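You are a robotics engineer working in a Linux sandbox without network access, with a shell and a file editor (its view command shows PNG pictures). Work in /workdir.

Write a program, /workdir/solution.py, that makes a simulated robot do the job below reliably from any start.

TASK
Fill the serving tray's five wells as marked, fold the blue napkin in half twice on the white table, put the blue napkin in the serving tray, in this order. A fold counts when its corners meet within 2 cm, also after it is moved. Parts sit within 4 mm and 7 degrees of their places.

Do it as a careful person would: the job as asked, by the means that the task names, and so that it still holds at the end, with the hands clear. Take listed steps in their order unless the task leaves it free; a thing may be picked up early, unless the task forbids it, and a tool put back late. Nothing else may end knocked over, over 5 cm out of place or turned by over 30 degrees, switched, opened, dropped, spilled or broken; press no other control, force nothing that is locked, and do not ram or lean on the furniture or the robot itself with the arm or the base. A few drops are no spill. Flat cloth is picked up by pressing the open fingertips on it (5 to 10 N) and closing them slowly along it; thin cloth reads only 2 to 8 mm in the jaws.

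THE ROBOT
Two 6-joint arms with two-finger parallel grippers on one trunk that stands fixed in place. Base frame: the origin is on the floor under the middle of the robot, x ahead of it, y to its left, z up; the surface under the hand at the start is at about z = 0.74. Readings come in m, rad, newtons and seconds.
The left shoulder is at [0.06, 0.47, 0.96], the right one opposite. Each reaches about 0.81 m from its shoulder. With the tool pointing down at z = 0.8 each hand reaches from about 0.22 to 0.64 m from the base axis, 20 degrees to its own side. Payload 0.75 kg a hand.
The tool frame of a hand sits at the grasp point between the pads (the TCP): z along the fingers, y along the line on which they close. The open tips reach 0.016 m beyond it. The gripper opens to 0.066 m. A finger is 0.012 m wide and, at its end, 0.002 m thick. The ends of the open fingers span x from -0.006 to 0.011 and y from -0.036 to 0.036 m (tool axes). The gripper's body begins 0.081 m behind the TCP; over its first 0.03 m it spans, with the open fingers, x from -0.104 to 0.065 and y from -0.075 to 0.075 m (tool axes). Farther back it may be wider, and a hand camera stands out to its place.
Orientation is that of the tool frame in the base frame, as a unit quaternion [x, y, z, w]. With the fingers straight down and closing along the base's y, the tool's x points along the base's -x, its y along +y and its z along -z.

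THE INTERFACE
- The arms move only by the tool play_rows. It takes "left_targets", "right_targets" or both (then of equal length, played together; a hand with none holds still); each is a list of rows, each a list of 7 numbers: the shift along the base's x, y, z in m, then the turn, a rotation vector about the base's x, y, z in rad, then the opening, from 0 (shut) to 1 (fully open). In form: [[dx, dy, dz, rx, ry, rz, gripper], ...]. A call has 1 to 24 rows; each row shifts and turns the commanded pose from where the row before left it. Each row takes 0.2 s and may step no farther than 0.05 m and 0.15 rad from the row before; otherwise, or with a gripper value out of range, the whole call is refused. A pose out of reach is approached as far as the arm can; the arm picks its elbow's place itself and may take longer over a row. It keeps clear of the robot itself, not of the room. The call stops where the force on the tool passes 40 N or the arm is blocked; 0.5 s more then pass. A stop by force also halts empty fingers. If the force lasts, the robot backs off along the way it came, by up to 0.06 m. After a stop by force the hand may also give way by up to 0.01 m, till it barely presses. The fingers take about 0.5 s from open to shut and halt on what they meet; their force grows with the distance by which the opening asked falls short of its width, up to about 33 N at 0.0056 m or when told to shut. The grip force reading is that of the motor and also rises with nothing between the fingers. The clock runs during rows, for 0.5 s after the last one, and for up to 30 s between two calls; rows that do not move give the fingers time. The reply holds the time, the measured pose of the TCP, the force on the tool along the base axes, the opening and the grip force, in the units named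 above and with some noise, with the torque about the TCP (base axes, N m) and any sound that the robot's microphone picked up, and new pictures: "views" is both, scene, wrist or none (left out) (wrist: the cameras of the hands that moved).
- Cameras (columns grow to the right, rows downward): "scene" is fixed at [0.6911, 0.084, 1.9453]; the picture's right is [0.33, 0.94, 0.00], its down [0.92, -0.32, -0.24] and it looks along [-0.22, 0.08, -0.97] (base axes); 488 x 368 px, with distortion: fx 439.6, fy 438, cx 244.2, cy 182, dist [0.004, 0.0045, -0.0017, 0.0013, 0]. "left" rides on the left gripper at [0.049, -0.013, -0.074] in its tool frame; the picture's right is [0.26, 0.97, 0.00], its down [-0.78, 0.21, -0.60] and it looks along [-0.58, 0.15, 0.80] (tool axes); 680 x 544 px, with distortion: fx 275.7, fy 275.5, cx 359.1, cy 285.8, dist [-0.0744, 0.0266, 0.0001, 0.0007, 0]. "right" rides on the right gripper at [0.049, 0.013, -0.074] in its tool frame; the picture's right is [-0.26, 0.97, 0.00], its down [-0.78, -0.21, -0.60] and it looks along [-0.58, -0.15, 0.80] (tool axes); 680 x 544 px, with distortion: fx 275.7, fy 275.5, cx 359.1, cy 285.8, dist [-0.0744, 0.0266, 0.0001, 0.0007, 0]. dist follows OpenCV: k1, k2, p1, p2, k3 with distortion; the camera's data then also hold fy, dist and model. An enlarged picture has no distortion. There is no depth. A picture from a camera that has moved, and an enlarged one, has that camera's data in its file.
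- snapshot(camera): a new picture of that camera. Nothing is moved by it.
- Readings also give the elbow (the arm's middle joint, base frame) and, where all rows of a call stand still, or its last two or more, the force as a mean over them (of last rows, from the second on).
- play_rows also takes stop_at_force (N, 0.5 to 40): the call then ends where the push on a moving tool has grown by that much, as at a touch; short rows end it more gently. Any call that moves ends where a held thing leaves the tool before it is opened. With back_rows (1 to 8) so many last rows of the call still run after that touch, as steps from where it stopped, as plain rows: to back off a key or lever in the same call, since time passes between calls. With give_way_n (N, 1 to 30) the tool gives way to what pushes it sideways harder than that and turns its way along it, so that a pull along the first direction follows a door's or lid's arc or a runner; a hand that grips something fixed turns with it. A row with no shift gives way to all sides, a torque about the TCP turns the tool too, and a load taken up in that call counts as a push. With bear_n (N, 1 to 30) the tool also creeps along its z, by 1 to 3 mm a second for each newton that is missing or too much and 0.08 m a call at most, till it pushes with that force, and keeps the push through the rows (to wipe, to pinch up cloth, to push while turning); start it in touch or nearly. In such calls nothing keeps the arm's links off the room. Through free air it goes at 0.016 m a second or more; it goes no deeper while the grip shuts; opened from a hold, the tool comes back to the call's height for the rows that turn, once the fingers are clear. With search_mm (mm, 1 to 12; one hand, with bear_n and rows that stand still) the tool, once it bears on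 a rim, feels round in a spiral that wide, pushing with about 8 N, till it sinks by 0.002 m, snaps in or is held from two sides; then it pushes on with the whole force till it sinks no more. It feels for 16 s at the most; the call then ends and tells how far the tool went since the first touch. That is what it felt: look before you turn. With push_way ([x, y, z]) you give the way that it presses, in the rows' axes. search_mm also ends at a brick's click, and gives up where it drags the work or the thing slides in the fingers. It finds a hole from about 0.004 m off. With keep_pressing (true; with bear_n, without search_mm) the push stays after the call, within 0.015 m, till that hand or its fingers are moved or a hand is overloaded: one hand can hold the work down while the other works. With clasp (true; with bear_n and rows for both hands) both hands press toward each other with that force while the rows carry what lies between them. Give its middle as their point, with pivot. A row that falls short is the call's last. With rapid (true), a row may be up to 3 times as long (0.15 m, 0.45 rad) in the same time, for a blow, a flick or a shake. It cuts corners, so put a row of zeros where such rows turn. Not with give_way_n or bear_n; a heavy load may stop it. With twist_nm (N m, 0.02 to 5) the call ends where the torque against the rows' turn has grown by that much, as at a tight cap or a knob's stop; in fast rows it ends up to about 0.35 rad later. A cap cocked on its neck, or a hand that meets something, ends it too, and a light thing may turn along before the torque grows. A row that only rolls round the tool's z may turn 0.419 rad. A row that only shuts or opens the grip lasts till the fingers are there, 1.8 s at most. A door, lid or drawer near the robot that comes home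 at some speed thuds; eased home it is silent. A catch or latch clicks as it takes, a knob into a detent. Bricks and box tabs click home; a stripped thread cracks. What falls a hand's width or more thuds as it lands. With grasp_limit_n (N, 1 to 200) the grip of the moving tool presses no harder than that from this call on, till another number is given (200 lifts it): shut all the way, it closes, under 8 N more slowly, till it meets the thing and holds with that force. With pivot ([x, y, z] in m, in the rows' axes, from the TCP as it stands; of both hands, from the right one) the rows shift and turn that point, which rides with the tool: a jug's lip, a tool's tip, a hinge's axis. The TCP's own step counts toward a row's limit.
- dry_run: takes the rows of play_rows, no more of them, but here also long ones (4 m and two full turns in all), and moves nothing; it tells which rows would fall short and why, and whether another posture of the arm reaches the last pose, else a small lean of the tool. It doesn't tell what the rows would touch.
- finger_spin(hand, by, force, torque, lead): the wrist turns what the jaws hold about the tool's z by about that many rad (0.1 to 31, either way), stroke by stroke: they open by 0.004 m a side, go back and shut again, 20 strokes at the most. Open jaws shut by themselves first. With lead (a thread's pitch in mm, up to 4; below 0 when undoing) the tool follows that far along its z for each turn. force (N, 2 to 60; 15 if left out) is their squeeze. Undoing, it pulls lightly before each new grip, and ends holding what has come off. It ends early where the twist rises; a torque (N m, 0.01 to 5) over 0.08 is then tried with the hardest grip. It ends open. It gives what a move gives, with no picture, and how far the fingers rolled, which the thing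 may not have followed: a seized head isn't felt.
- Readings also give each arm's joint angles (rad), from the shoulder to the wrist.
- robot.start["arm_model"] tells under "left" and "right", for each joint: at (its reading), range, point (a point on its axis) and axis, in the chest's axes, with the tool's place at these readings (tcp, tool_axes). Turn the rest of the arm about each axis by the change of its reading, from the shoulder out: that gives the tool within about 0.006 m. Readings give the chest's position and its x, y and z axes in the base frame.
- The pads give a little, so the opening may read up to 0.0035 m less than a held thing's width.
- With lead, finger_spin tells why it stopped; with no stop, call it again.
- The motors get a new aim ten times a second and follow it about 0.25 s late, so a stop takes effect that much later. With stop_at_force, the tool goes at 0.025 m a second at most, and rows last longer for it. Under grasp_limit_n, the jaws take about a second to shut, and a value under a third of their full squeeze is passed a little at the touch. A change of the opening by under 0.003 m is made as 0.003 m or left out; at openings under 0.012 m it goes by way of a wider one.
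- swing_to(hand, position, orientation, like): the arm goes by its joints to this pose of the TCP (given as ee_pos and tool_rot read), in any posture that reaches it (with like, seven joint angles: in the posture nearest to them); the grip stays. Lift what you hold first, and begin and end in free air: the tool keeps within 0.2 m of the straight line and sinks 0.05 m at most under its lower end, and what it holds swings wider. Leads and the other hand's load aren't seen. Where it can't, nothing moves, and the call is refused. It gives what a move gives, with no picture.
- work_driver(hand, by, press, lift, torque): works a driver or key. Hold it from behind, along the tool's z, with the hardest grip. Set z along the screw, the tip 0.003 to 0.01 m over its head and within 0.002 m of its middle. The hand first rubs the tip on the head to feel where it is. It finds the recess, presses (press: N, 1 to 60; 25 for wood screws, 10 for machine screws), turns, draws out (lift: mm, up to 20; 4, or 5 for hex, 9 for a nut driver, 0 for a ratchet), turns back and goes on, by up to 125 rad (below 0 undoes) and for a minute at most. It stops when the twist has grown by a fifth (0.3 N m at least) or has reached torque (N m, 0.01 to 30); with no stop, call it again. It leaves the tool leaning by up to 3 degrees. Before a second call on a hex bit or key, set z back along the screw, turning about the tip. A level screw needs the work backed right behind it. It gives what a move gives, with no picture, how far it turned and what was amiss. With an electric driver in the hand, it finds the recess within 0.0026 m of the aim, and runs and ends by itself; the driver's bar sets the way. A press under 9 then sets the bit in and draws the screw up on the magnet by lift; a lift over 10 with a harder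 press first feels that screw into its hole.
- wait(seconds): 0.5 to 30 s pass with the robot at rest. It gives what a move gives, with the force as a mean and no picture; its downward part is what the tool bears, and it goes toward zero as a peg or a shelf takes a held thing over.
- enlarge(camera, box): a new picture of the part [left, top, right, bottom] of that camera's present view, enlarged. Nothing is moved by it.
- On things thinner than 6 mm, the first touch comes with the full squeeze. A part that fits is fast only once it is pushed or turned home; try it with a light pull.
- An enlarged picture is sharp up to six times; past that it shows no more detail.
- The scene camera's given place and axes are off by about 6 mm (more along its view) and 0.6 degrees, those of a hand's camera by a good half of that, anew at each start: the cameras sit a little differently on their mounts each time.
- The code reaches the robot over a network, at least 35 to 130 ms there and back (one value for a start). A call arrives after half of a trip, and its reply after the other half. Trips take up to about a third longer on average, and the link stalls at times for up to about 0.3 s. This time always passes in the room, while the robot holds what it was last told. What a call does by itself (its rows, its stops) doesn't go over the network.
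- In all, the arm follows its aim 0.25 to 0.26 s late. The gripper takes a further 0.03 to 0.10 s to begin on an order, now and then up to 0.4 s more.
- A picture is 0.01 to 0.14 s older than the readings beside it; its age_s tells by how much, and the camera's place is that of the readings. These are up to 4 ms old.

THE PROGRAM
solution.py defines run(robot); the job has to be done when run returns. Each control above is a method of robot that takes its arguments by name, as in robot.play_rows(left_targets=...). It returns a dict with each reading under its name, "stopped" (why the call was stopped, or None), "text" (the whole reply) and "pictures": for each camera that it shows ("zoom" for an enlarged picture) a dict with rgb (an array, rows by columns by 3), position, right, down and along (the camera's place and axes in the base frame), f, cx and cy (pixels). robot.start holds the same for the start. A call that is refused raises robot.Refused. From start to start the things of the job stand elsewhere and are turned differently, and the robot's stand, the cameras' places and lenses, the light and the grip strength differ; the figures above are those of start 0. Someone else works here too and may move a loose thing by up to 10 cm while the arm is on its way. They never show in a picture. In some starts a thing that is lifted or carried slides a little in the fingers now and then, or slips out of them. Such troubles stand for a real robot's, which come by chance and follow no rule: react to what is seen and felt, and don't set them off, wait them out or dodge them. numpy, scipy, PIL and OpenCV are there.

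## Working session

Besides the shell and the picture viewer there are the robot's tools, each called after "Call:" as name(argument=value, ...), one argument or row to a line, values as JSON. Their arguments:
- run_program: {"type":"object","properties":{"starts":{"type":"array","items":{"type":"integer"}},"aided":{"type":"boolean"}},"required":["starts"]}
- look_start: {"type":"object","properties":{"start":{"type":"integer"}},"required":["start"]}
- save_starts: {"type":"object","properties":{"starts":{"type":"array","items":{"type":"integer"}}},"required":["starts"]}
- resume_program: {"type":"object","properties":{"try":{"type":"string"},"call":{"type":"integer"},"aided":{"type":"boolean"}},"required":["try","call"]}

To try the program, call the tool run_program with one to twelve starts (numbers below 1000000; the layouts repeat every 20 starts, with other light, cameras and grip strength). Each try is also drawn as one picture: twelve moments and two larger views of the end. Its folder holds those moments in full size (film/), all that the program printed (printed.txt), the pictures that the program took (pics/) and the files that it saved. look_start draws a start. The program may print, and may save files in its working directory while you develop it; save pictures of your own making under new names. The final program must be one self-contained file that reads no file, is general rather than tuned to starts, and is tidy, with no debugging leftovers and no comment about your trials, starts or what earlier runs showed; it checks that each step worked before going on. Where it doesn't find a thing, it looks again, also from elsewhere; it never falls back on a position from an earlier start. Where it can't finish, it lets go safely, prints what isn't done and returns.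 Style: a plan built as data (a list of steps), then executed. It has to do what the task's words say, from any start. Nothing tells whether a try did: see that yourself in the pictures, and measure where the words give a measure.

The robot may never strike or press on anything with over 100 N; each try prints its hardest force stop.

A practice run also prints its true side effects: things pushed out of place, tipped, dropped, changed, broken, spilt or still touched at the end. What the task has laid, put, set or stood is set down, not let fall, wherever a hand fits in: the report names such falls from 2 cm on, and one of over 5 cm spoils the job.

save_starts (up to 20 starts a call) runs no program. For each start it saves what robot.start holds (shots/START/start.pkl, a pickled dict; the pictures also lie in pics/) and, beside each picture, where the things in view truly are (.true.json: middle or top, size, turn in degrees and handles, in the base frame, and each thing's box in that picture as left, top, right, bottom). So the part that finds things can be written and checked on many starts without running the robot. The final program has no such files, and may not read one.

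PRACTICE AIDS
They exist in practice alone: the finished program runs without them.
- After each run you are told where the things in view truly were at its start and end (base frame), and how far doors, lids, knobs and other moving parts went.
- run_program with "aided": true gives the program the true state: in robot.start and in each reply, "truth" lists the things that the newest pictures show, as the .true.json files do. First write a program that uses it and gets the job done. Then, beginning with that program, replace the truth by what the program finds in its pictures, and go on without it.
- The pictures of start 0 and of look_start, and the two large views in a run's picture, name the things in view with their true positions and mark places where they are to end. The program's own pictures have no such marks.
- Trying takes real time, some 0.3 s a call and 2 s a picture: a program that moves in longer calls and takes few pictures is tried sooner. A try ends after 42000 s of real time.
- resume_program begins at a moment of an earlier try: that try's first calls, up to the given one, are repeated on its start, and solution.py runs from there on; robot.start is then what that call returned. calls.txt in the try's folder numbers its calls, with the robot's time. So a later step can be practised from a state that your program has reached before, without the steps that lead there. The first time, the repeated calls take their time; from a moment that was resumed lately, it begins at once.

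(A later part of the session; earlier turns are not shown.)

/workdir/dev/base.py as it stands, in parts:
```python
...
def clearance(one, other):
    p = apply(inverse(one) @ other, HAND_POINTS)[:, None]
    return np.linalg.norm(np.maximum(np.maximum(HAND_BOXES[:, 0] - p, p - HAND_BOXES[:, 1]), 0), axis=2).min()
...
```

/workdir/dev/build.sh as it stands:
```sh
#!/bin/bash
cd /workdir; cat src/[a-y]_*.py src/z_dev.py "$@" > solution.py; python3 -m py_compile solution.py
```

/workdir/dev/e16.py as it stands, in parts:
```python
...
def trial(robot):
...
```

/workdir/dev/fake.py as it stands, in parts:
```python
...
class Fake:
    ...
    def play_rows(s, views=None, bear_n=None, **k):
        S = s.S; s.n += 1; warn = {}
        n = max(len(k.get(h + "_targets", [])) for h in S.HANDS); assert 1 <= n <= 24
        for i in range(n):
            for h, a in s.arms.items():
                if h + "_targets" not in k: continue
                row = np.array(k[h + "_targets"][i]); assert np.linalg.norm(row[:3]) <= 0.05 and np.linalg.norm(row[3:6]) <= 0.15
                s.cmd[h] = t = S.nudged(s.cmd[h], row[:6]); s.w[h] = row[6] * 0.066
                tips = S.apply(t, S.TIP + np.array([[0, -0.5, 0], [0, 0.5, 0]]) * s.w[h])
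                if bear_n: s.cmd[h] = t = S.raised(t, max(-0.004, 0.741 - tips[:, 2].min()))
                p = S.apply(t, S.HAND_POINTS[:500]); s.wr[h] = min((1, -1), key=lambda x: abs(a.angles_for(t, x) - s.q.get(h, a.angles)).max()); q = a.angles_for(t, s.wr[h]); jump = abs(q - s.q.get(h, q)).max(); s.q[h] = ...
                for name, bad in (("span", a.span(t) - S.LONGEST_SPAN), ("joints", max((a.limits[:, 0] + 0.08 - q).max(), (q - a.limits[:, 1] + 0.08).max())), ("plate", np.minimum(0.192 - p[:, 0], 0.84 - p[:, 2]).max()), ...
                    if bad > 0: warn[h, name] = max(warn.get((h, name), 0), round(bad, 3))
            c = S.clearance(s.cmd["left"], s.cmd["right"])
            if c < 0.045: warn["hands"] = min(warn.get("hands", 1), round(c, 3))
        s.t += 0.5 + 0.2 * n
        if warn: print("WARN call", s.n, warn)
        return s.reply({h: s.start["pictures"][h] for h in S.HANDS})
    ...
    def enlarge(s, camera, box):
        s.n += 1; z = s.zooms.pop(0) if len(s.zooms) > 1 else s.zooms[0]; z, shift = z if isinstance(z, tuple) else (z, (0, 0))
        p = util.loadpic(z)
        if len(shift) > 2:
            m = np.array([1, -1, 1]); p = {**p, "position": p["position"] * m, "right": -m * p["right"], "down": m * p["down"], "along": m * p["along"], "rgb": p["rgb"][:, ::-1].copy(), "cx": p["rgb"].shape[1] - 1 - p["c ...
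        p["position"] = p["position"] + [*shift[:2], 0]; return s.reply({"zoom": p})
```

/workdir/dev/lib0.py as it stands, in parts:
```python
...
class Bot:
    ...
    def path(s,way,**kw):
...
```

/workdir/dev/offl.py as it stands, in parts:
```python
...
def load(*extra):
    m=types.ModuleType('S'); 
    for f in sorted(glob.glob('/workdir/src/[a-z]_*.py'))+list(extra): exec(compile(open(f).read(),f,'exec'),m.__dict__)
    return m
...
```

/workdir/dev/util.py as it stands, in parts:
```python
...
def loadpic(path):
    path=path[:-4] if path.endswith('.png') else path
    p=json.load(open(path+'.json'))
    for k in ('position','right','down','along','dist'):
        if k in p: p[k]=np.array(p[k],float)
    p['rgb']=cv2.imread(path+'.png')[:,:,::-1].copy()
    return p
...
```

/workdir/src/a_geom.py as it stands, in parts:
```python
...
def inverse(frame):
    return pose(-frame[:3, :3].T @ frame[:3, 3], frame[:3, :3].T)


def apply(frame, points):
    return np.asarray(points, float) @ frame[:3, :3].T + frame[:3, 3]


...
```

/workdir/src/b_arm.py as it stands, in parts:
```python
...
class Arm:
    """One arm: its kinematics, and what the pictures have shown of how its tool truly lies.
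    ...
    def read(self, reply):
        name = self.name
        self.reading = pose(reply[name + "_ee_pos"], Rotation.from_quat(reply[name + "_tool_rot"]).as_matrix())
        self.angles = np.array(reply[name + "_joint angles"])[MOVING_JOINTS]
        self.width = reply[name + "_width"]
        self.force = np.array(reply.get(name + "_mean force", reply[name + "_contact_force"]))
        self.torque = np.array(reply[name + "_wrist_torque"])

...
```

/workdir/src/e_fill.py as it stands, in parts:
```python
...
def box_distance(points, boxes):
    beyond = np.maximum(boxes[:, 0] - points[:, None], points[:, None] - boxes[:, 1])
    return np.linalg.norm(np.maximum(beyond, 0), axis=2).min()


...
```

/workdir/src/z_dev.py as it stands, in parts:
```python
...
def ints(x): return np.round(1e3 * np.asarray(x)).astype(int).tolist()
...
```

```bash
cd /workdir && cat src/e_fill.py; grep -n "def clearance" -A12 dev/base.py; cat dev/offl.py; ls runs/025_start9/pics/ | head -60
```

```text
# ---------------------------------------------------------------- filling the wells

DOWN = [0, 0, -1]
PAD = np.array([0.0025, 0.0, 0.0])
CRUISE_Z = TABLE_Z + 0.138
PARKS = {"left": ([0.24, 0.56, 1.0], [0.12, 0.70, 1.0]), "right": ([0.24, -0.50, 1.0], [0.12, -0.66, 1.0])}
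ROBOT_PLATE = np.array([[[-0.3, -0.7, 0.0], [0.19, 0.7, 0.84]]])
HAND_BOXES = np.array([[[-0.026, -0.076, -0.098], [0.026, 0.076, -0.068]], [[-0.106, -0.023, -0.135], [-0.03, 0.023, -0.092]],
                       [[0.02, -0.03, -0.088], [0.066, 0.03, -0.062]], [[-0.03, -0.03, -0.23], [0.03, 0.03, -0.098]]])
HAND_POINTS = np.concatenate([grid(*np.linspace(low, high, 5).T) for low, high in HAND_BOXES])


def hand_points(opening):
    """Points on the hand, in the tool's frame."""
    fingers = [(x, side * (opening / 2 + 0.003 + 0.34 * back), TIP[2] - back) for back in np.arange(0, 0.085, 0.007)
               for x in np.linspace(-0.002 - 0.35 * back, 0.009 + 0.2 * back, 3) for side in (-1, 1)]
    return np.r_[HAND_POINTS, fingers]


def box_distance(points, boxes):
    beyond = np.maximum(boxes[:, 0] - points[:, None], points[:, None] - boxes[:, 1])
    return np.linalg.norm(np.maximum(beyond, 0), axis=2).min()


def cruising(arm, tool):
    """This pose, raised if need be till the hand clears all that stands on the table."""
    return arm.leaning(raised(tool, max(0.0, CRUISE_Z - tool[2, 3])), spare=0.008)


def park(body, arms, place=0):
    """Takes the hands out of the scene camera's way."""
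    body.travel({arm: [cruising(arm, arm.tool), pose(PARKS[arm.name][place], pointing_down(-0.3 * arm.hand))] for arm in arms})


class Tray:
    """Where the tray stands and where the top of each part is; the parts' frames are kept in the tray's frame."""

    def __init__(self):
        self.frame, self.tops, self.seated = np.eye(4), {}, set()

    def top(self, part):
        return self.frame @ self.tops[part]

    def seat(self, part):
        """Where the part's top is when it stands in its well."""
        return self.frame @ pose([part.well_x, WELL_Y, WELL_FLOOR + part.height])

    def is_seated(self, view, part):
        top, match = refine_top(view, part, self.seat(part), np.eye(6)[:2], 0.006)
        note("seated?", part.name, round(match, 2), 1e3 * gap(self.seat(part), top)[:2])
        return match > LEAST_MATCH and np.linalg.norm(gap(self.seat(part), top)[:2]) < 0.004

    def put(self, part, top):
        self.tops[part] = inverse(self.frame) @ top

    def survey(self, body):
        """Finds the tray and its parts from above, with the arms parked elsewhere if something is missing."""
        for place in range(2):
            park(body, body.arms.values(), place)
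            rough = spot_tray(body.scene_view())
            view = body.scene_view(apply(rough, np.c_[CORNER_SIGNS * (TRAY_HALF + 0.04), np.zeros(4)]))
            found = fit_tray(view, rough)
            if found is None:
                continue
            self.frame, shift = found
            body.scene_shift += shift
            view.camera[:3, 3] += shift
            tops = {part: self.seat(part) for part in PARTS if self.is_seated(view, part)}
            self.seated = set(tops)
            for reach in (0.17, 0.28):
                missing = [part for part in PARTS if part not in tops]
                tops.update(spot_parts(view, missing, self.frame, reach, tops))
            self.tops = {part: inverse(self.frame) @ top for part, top in tops.items()}
            if len(tops) == len(PARTS):
                break
        if not self.tops:
            raise Trouble("the tray and its parts are not in sight")
        return view

    def look(self, body, arm, loose=0.001):
        """The hand camera's picture, placed by the tray's edges in it; None if they are not where they should be."""
        view = body.hand_view(arm)
        for part in self.tops:
            ends = [apply(self.top(part), part.radius * ring(12) - UP * depth) for depth in (0, part.height)]
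            cv2.fillConvexPoly(view.hidden, cv2.convexHull(view.project(np.concatenate(ends)).astype(np.int32)), 1)
        for slide in (loose, 0.004):
            moved = arm.take_bearings(view, lambda eye: tray_edges(apply(inverse(self.frame), eye)).moved(self.frame), slide, 25)
            if moved is not None:
                self.frame = moved @ self.frame
                return body.hand_view(arm)
        return None

    def clearance(self, points, apart=None):
        """How near these points come to the tray, the robot's plate and the parts other than apart."""
        local = apply(inverse(self.frame), points)
        distances = [box_distance(local, TRAY_BOXES), box_distance(points, ROBOT_PLATE)]
        for part, top in self.tops.items():
            if part != apart:
                beyond = np.c_[np.linalg.norm(local[:, :2] - top[:2, 3], axis=1) - part.radius, local[:, 2] - top[2, 3]]
                distances.append(np.linalg.norm(np.maximum(beyond, 0), axis=1).min())
        return min(distances)


def get_bearings(body, tray):
    """Finds the tray and the parts, learns how the left hand truly lies, and tells the two shakers apart."""
    arm, views = body.left, [tray.survey(body)]
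    for turned, aside in ((-0.7, 0.03), (0.7, -0.03), (0.0, 0.06), (-1.4, -0.06)):
        middle = tray.frame[:3, 3] + UP * 0.165
        yaw = arm.bearing(middle) + turned
        over = arm.leaning(pose(middle + aside * np.cross(UP, level(arm.bearing(middle))), pointing_down(yaw)), spare=0.03)
        body.travel({arm: over}, {arm: FULL_OPENING}, views="wrist")
        views += filter(None, [tray.look(body, arm)])
        if len(views) > 2:
            break
    if len(views) < 2:
        raise Trouble("the left hand's camera does not find the tray")
    loose = [part for part in (PEPPER, SALT) if part in tray.tops and part not in tray.seated]
    lights = sorted((side_light(views, part, tray.top(part)), index) for index, part in enumerate(loose))
    note("shakers", lights)
    if len(loose) == 2:
        tray.tops[PEPPER], tray.tops[SALT] = [tray.tops[loose[index]] for _, index in lights]
    elif loose and not tray.seated & {PEPPER, SALT}:
        tray.tops[SALT if lights[0][0] > 0.24 else PEPPER] = tray.tops.pop(loose[0])


def holding(part, top, axes):
    """The tool's pose when it holds the part whose top is there."""
    return pose(top[:3, 3] - UP * part.depth - axes[:3, :3] @ PAD, axes)


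def wide_opening(part):
    return min(FULL_OPENING, 2 * part.radius + 0.022)


def choose_grips(arm, tray, part, tried):
    """The tool's axes for taking the part and for seating it: equally leant, in reach, clear, and with a good view.

    Those like the tried ones are shunned.
    """
    landmarks = apply(tray.frame, tray_edges(UP).points)

    def options(top, lean, opening):
        for yaw in np.radians(np.arange(0, 360, 12)):
            tool = holding(part, top, pointing_down(yaw, lean))
            if not arm.reaches(tool, 0.012):
                continue
            room = tray.clearance(apply(tool, hand_points(opening)), part)
            seen = apply(inverse(tool @ arm.mount), landmarks)
            in_view = (abs(seen[:, 0]) < 1.1 * seen[:, 2]) & (abs(seen[:, 1] + 0.6 * seen[:, 2]) < 0.4 * seen[:, 2])
            if room > 0.002:
                again = sum(np.linalg.norm(gap(tool, other)) < 0.3 for other in tried)
                yield 0.008 / min(room, 0.014) + 20 / (in_view.sum() + 8) + 0.4 * again, arm.angles_for(tool)[5], tool

    choices = []
    for lean in np.radians([0, 8, -8, 16, -16, 22, -22, 28, -28, 33, -33, 38, -38, 43, -43]):
        if choices and min(choice[0] for choice in choices) < 1.4 + 1.5 * abs(lean):
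            break
        places = list(options(tray.seat(part), lean, 2 * part.radius + 0.008))
        for cost, roll, pick in options(tray.top(part), lean, wide_opening(part)) if places else ():
            choices += [(cost + more + 1.5 * abs(lean) + 0.2 * abs(end - roll) + 0.05 * abs(roll - arm.angles[5]), pick, place)
                        for more, end, place in places if abs(end - roll) < 2.2]
    if not choices:
        raise Trouble(f"there is no room to hold the {part.name}")
    cost, pick, place = min(choices, key=lambda choice: choice[0])
    note("grips", part.name, round(cost, 2), "lean", np.degrees(np.arccos(min(1, -pick[2, 2]))).round(), np.sign(pick[2, 0]), np.degrees([arm.angles_for(t)[5] for t in (pick, place)]),
         "room", round(1e3 * tray.clearance(apply(pick, hand_points(wide_opening(part))), part)), round(1e3 * tray.clearance(apply(place, hand_points(2 * part.radius + 0.008)), part)))
    return pick, place


def take_part(body, tray, part, axes):
    """Grips the part where it stands; returns the frame of its top in the tool's frame, or None if that failed."""
    arm = body.left

    def over(height):
        return raised(holding(part, tray.top(part), axes), height + part.depth + TIP[2])

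    def sight(*searches):
        view, top = tray.look(body, arm) or body.hand_view(arm), tray.top(part)
        for match, reach in searches:
            top, score = refine_top(view, part, top, np.eye(6)[:2], reach, match)
            note("sighted", part.name, round(score, 2), 1e3 * gap(tray.top(part), top)[:2], 1e3 * gap(holding(part, top, axes), arm.tool)[:3])
            if score < LEAST_MATCH:
                return False
        tray.put(part, top)
        return True

    body.travel({arm: [cruising(arm, arm.tool), cruising(arm, over(0.02)), over(0.02)]}, {arm: wide_opening(part)}, views="wrist")
    if not sight((top_match, 0.015)):
        return None
    if np.linalg.norm(gap(arm.tool, over(0.02))[:2]) > 0.006:
        body.travel({arm: over(0.016)})
    body.ease(arm, PAD, apply(over(0.005), PAD), 0.012, views="wrist")
    if not sight((top_match, 0.005), (close_match, 0.003)):
        return None
    goal = apply(tray.top(part), -UP * part.depth)
    if not body.ease(arm, PAD, goal, 0.012) and apply(arm.tool, PAD)[2] < goal[2] + 0.005:
        body.grip({arm: 0.0}, rows=3, views="wrist")
        if abs(arm.width - 2 * part.radius + 0.001) < 0.005 and sight((close_match, 0.005)):
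            return inverse(arm.tool) @ tray.top(part)
        body.grip({arm: wide_opening(part)})
    body.move({arm: raised(arm.tool, 0.04)}, step=0.02)
    return None


def carry_way(arm, tray, part, held, goal):
    """The lowest way to the goal on which the hand and the part in it clear the other things."""
    foot = apply(held, np.concatenate([part.radius * ring(12) - UP * share * part.height for share in (0.5, 1)]))
    points = np.r_[hand_points(arm.width), foot]
    for height in np.arange(goal[2, 3], goal[2, 3] + 0.09, 0.008):
        ends = [raised(tool, max(0.0, height - tool[2, 3])) for tool in (arm.tool, goal)]
        if min(tray.clearance(apply(tool, points), part) for tool in straight(*ends, 0.01)[:-1] or ends) > 0.012:
            break
    return [*ends, goal]


def find_in_hand(view, part, top, across):
    """The frame of the held part's top, expected at top, with across the line on which the fingers close.

    None if the part has tilted or slid too far to be seated.
    """
    ways = np.array([[*np.cross(across, UP), 0, 0, 0], [*UP, 0, 0, 0], [0, 0, 0, *(25 * across)]])
    slid, best = refine_top(view, part, top, ways if part.wall else np.eye(6)[:2], 0.008, close_match)
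    same, step = close_match(view, part, top, np.zeros((1, 6)), 0.0008)[0], gap(top, slid)
    note("in hand", round(same, 2), round(best, 2), 1e3 * step)
    if same > max(LEAST_MATCH, best - 0.15):
        return top
    slight = np.linalg.norm(step[3:]) < 0.06 if part.wall else np.linalg.norm(step[:2]) < 0.001
    return slid if slight and best > LEAST_MATCH else None


def seat_part(body, tray, part, held, axes):
    """Lowers the held part into its well and lets go; False, with the hand raised, if it slides or does not go in."""
    arm, depth = body.left, BLOCK_TOP - WELL_FLOOR

    def over_well():
        top = pose(tray.seat(part)[:3, 3] + UP * (depth + 0.018), axes[:3, :3] @ held[:3, :3])
        return nudged(top, np.r_[0, 0, 0, np.cross(top[:3, 2], UP)]) @ inverse(held)

    def rim():
        return apply(tray.frame, [part.well_x, WELL_Y, BLOCK_TOP])

    def foot():
        """The place of the part's foot from the middle of the well's rim, by a look at both."""
        nonlocal held
        tray.put(part, arm.tool @ held)
        view = tray.look(body, arm) if arm.width > part.radius else None
        top = view and find_in_hand(view, part, arm.tool @ held, arm.tool[:3, 1])
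        if top is None:
            raise Trouble(f"the {part.name} or the tray has moved")
        held = inverse(arm.tool) @ top
        note("foot", part.name, 1e3 * (apply(top, -UP * part.height) - rim()))
        return apply(top, -UP * part.height) - rim()

    def lower(height):
        body.ease(arm, apply(held, -UP * part.height), rim() + UP * height, 0.004, views="wrist")
        return foot()

    try:
        body.travel({arm: carry_way(arm, tray, part, held, over_well())}, step=0.03, views="wrist")
        if np.linalg.norm(foot()[:2]) > 0.006:
            body.travel({arm: over_well()})
        for height in (0.011, 0.006, 0.004, 0.003, 0.002):
            if np.linalg.norm(lower(height)[:2]) < 0.0008 and height < 0.01:
                break
        lower(-0.002)
        if lower(-depth - 0.0015)[2] > 0.004 - depth:
            raise Trouble(f"the {part.name} is caught on the rim")
    except Trouble as trouble:
        note("NOT SEATED", trouble)
        body.move({arm: raised(arm.tool, 0.03)}, step=0.015)
        return False
    body.grip({arm: 2 * part.radius + 0.008}, rows=2)
    body.travel({arm: raised(arm.aim_tool, 0.045)}, step=0.015, views="wrist")
    tray.put(part, tray.seat(part))
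    return True


def put_back(body, tray, part, held, grip):
    """Stands the held part where it was taken; grip is the tool's pose of that moment in the tray's frame."""
    arm = body.left
    if arm.width > part.radius and tray.look(body, arm) is None:
        tray.survey(body)
    if arm.width > part.radius:
        body.travel({arm: carry_way(arm, tray, part, held, raised(tray.frame @ grip, 0.045))}, step=0.03)
        body.travel({arm: raised(tray.frame @ grip, 0.012)}, step=0.015)
        body.grip({arm: 0.0}, rows=7, bear_n=2, push_way=DOWN)
    body.grip({arm: wide_opening(part)}, rows=4)
    body.move({arm: raised(arm.tool, 0.045)}, step=0.015)


def fill_well(body, tray, part):
    """Takes the part to its well; if it is not where it was seen, slides or is lost, it is sought and taken again."""
    arm, tried = body.left, []
    for attempt in range(7):
        if attempt:
            get_bearings(body, tray)
        if part in tray.tops and part not in tray.seated:
            pick, place = choose_grips(arm, tray, part, tried)
            tried += [pick, place]
            held = take_part(body, tray, part, pick)
            if held is None:
                continue
            grip = inverse(tray.frame) @ arm.tool
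            if not seat_part(body, tray, part, held, place):
                put_back(body, tray, part, held, grip)
            elif tray.is_seated(tray.look(body, arm) or body.hand_view(arm), part):
                tray.seated.add(part)
        if part in tray.seated:
            return
    raise Trouble(f"the {part.name} is not in its well")
95:def clearance(one, other):
96-    p = apply(inverse(one) @ other, HAND_POINTS)[:, None]
97-    return np.linalg.norm(np.maximum(np.maximum(HAND_BOXES[:, 0] - p, p - HAND_BOXES[:, 1]), 0), axis=2).min()
98-def keep(name, view):
99-    pickle.dump({k: (v.astype(np.uint8) if k == "rgb" else v) for k, v in view.__dict__.items() if k != "_blurred"}, open(f"{name}.pkl", "wb"))
100-def caught(grip_arm, which):
101-    tip = apply(grip_arm.tool, TIP); c = seen_corners()[which]
102-    note("corners from the tip", (1e3 * (c - tip)).round().astype(int).tolist(), "width", round(1e3 * grip_arm.width, 1))
103-    return bool((c[:, 2] > tip[2] - 0.028).all() and (np.linalg.norm(c - tip, axis=1) < 0.05).all())
104-def approach(body, nears, goals):
105-    """comes to the goals without turning back, making up for the lag seen on the way"""
106-    body.move(nears, step=0.02, rest=1)
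107-    ways = {}
"""offline harness: loads src + extras, builds arms from a saved start"""
import sys, glob, types, pickle
sys.path.insert(0,'/workdir/dev')
def load(*extra):
    m=types.ModuleType('S'); 
    for f in sorted(glob.glob('/workdir/src/[a-z]_*.py'))+list(extra): exec(compile(open(f).read(),f,'exec'),m.__dict__)
    return m
def start(s): return pickle.load(open(f'/workdir/shots/{s}/start.pkl','rb'))
000_left.json
000_left.png
000_right.json
000_right.png
000_scene.json
000_scene.png
002_zoom.json
002_zoom.png
003_left.json
003_left.png
003_right.json
003_right.png
009_left.json
009_left.png
009_right.json
009_right.png
010_left.json
010_left.png
010_right.json
010_right.png
012_left.json
012_left.png
012_right.json
012_right.png
015_left.json
015_left.png
015_right.json
015_right.png
018_left.json
018_left.png
018_right.json
018_right.png
018_scene.json
018_scene.png
023_zoom.json
023_zoom.png
024_left.json
024_left.png
025_left.json
025_left.png
026_left.json
026_left.png
028_left.json
028_left.png
029_left.json
029_left.png
030_left.json
030_left.png
032_left.json
032_left.png
033_left.json
033_left.png
034_left.json
034_left.png
036_left.json
036_left.png
036_scene.json
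036_scene.png
037_zoom.json
037_zoom.png
```

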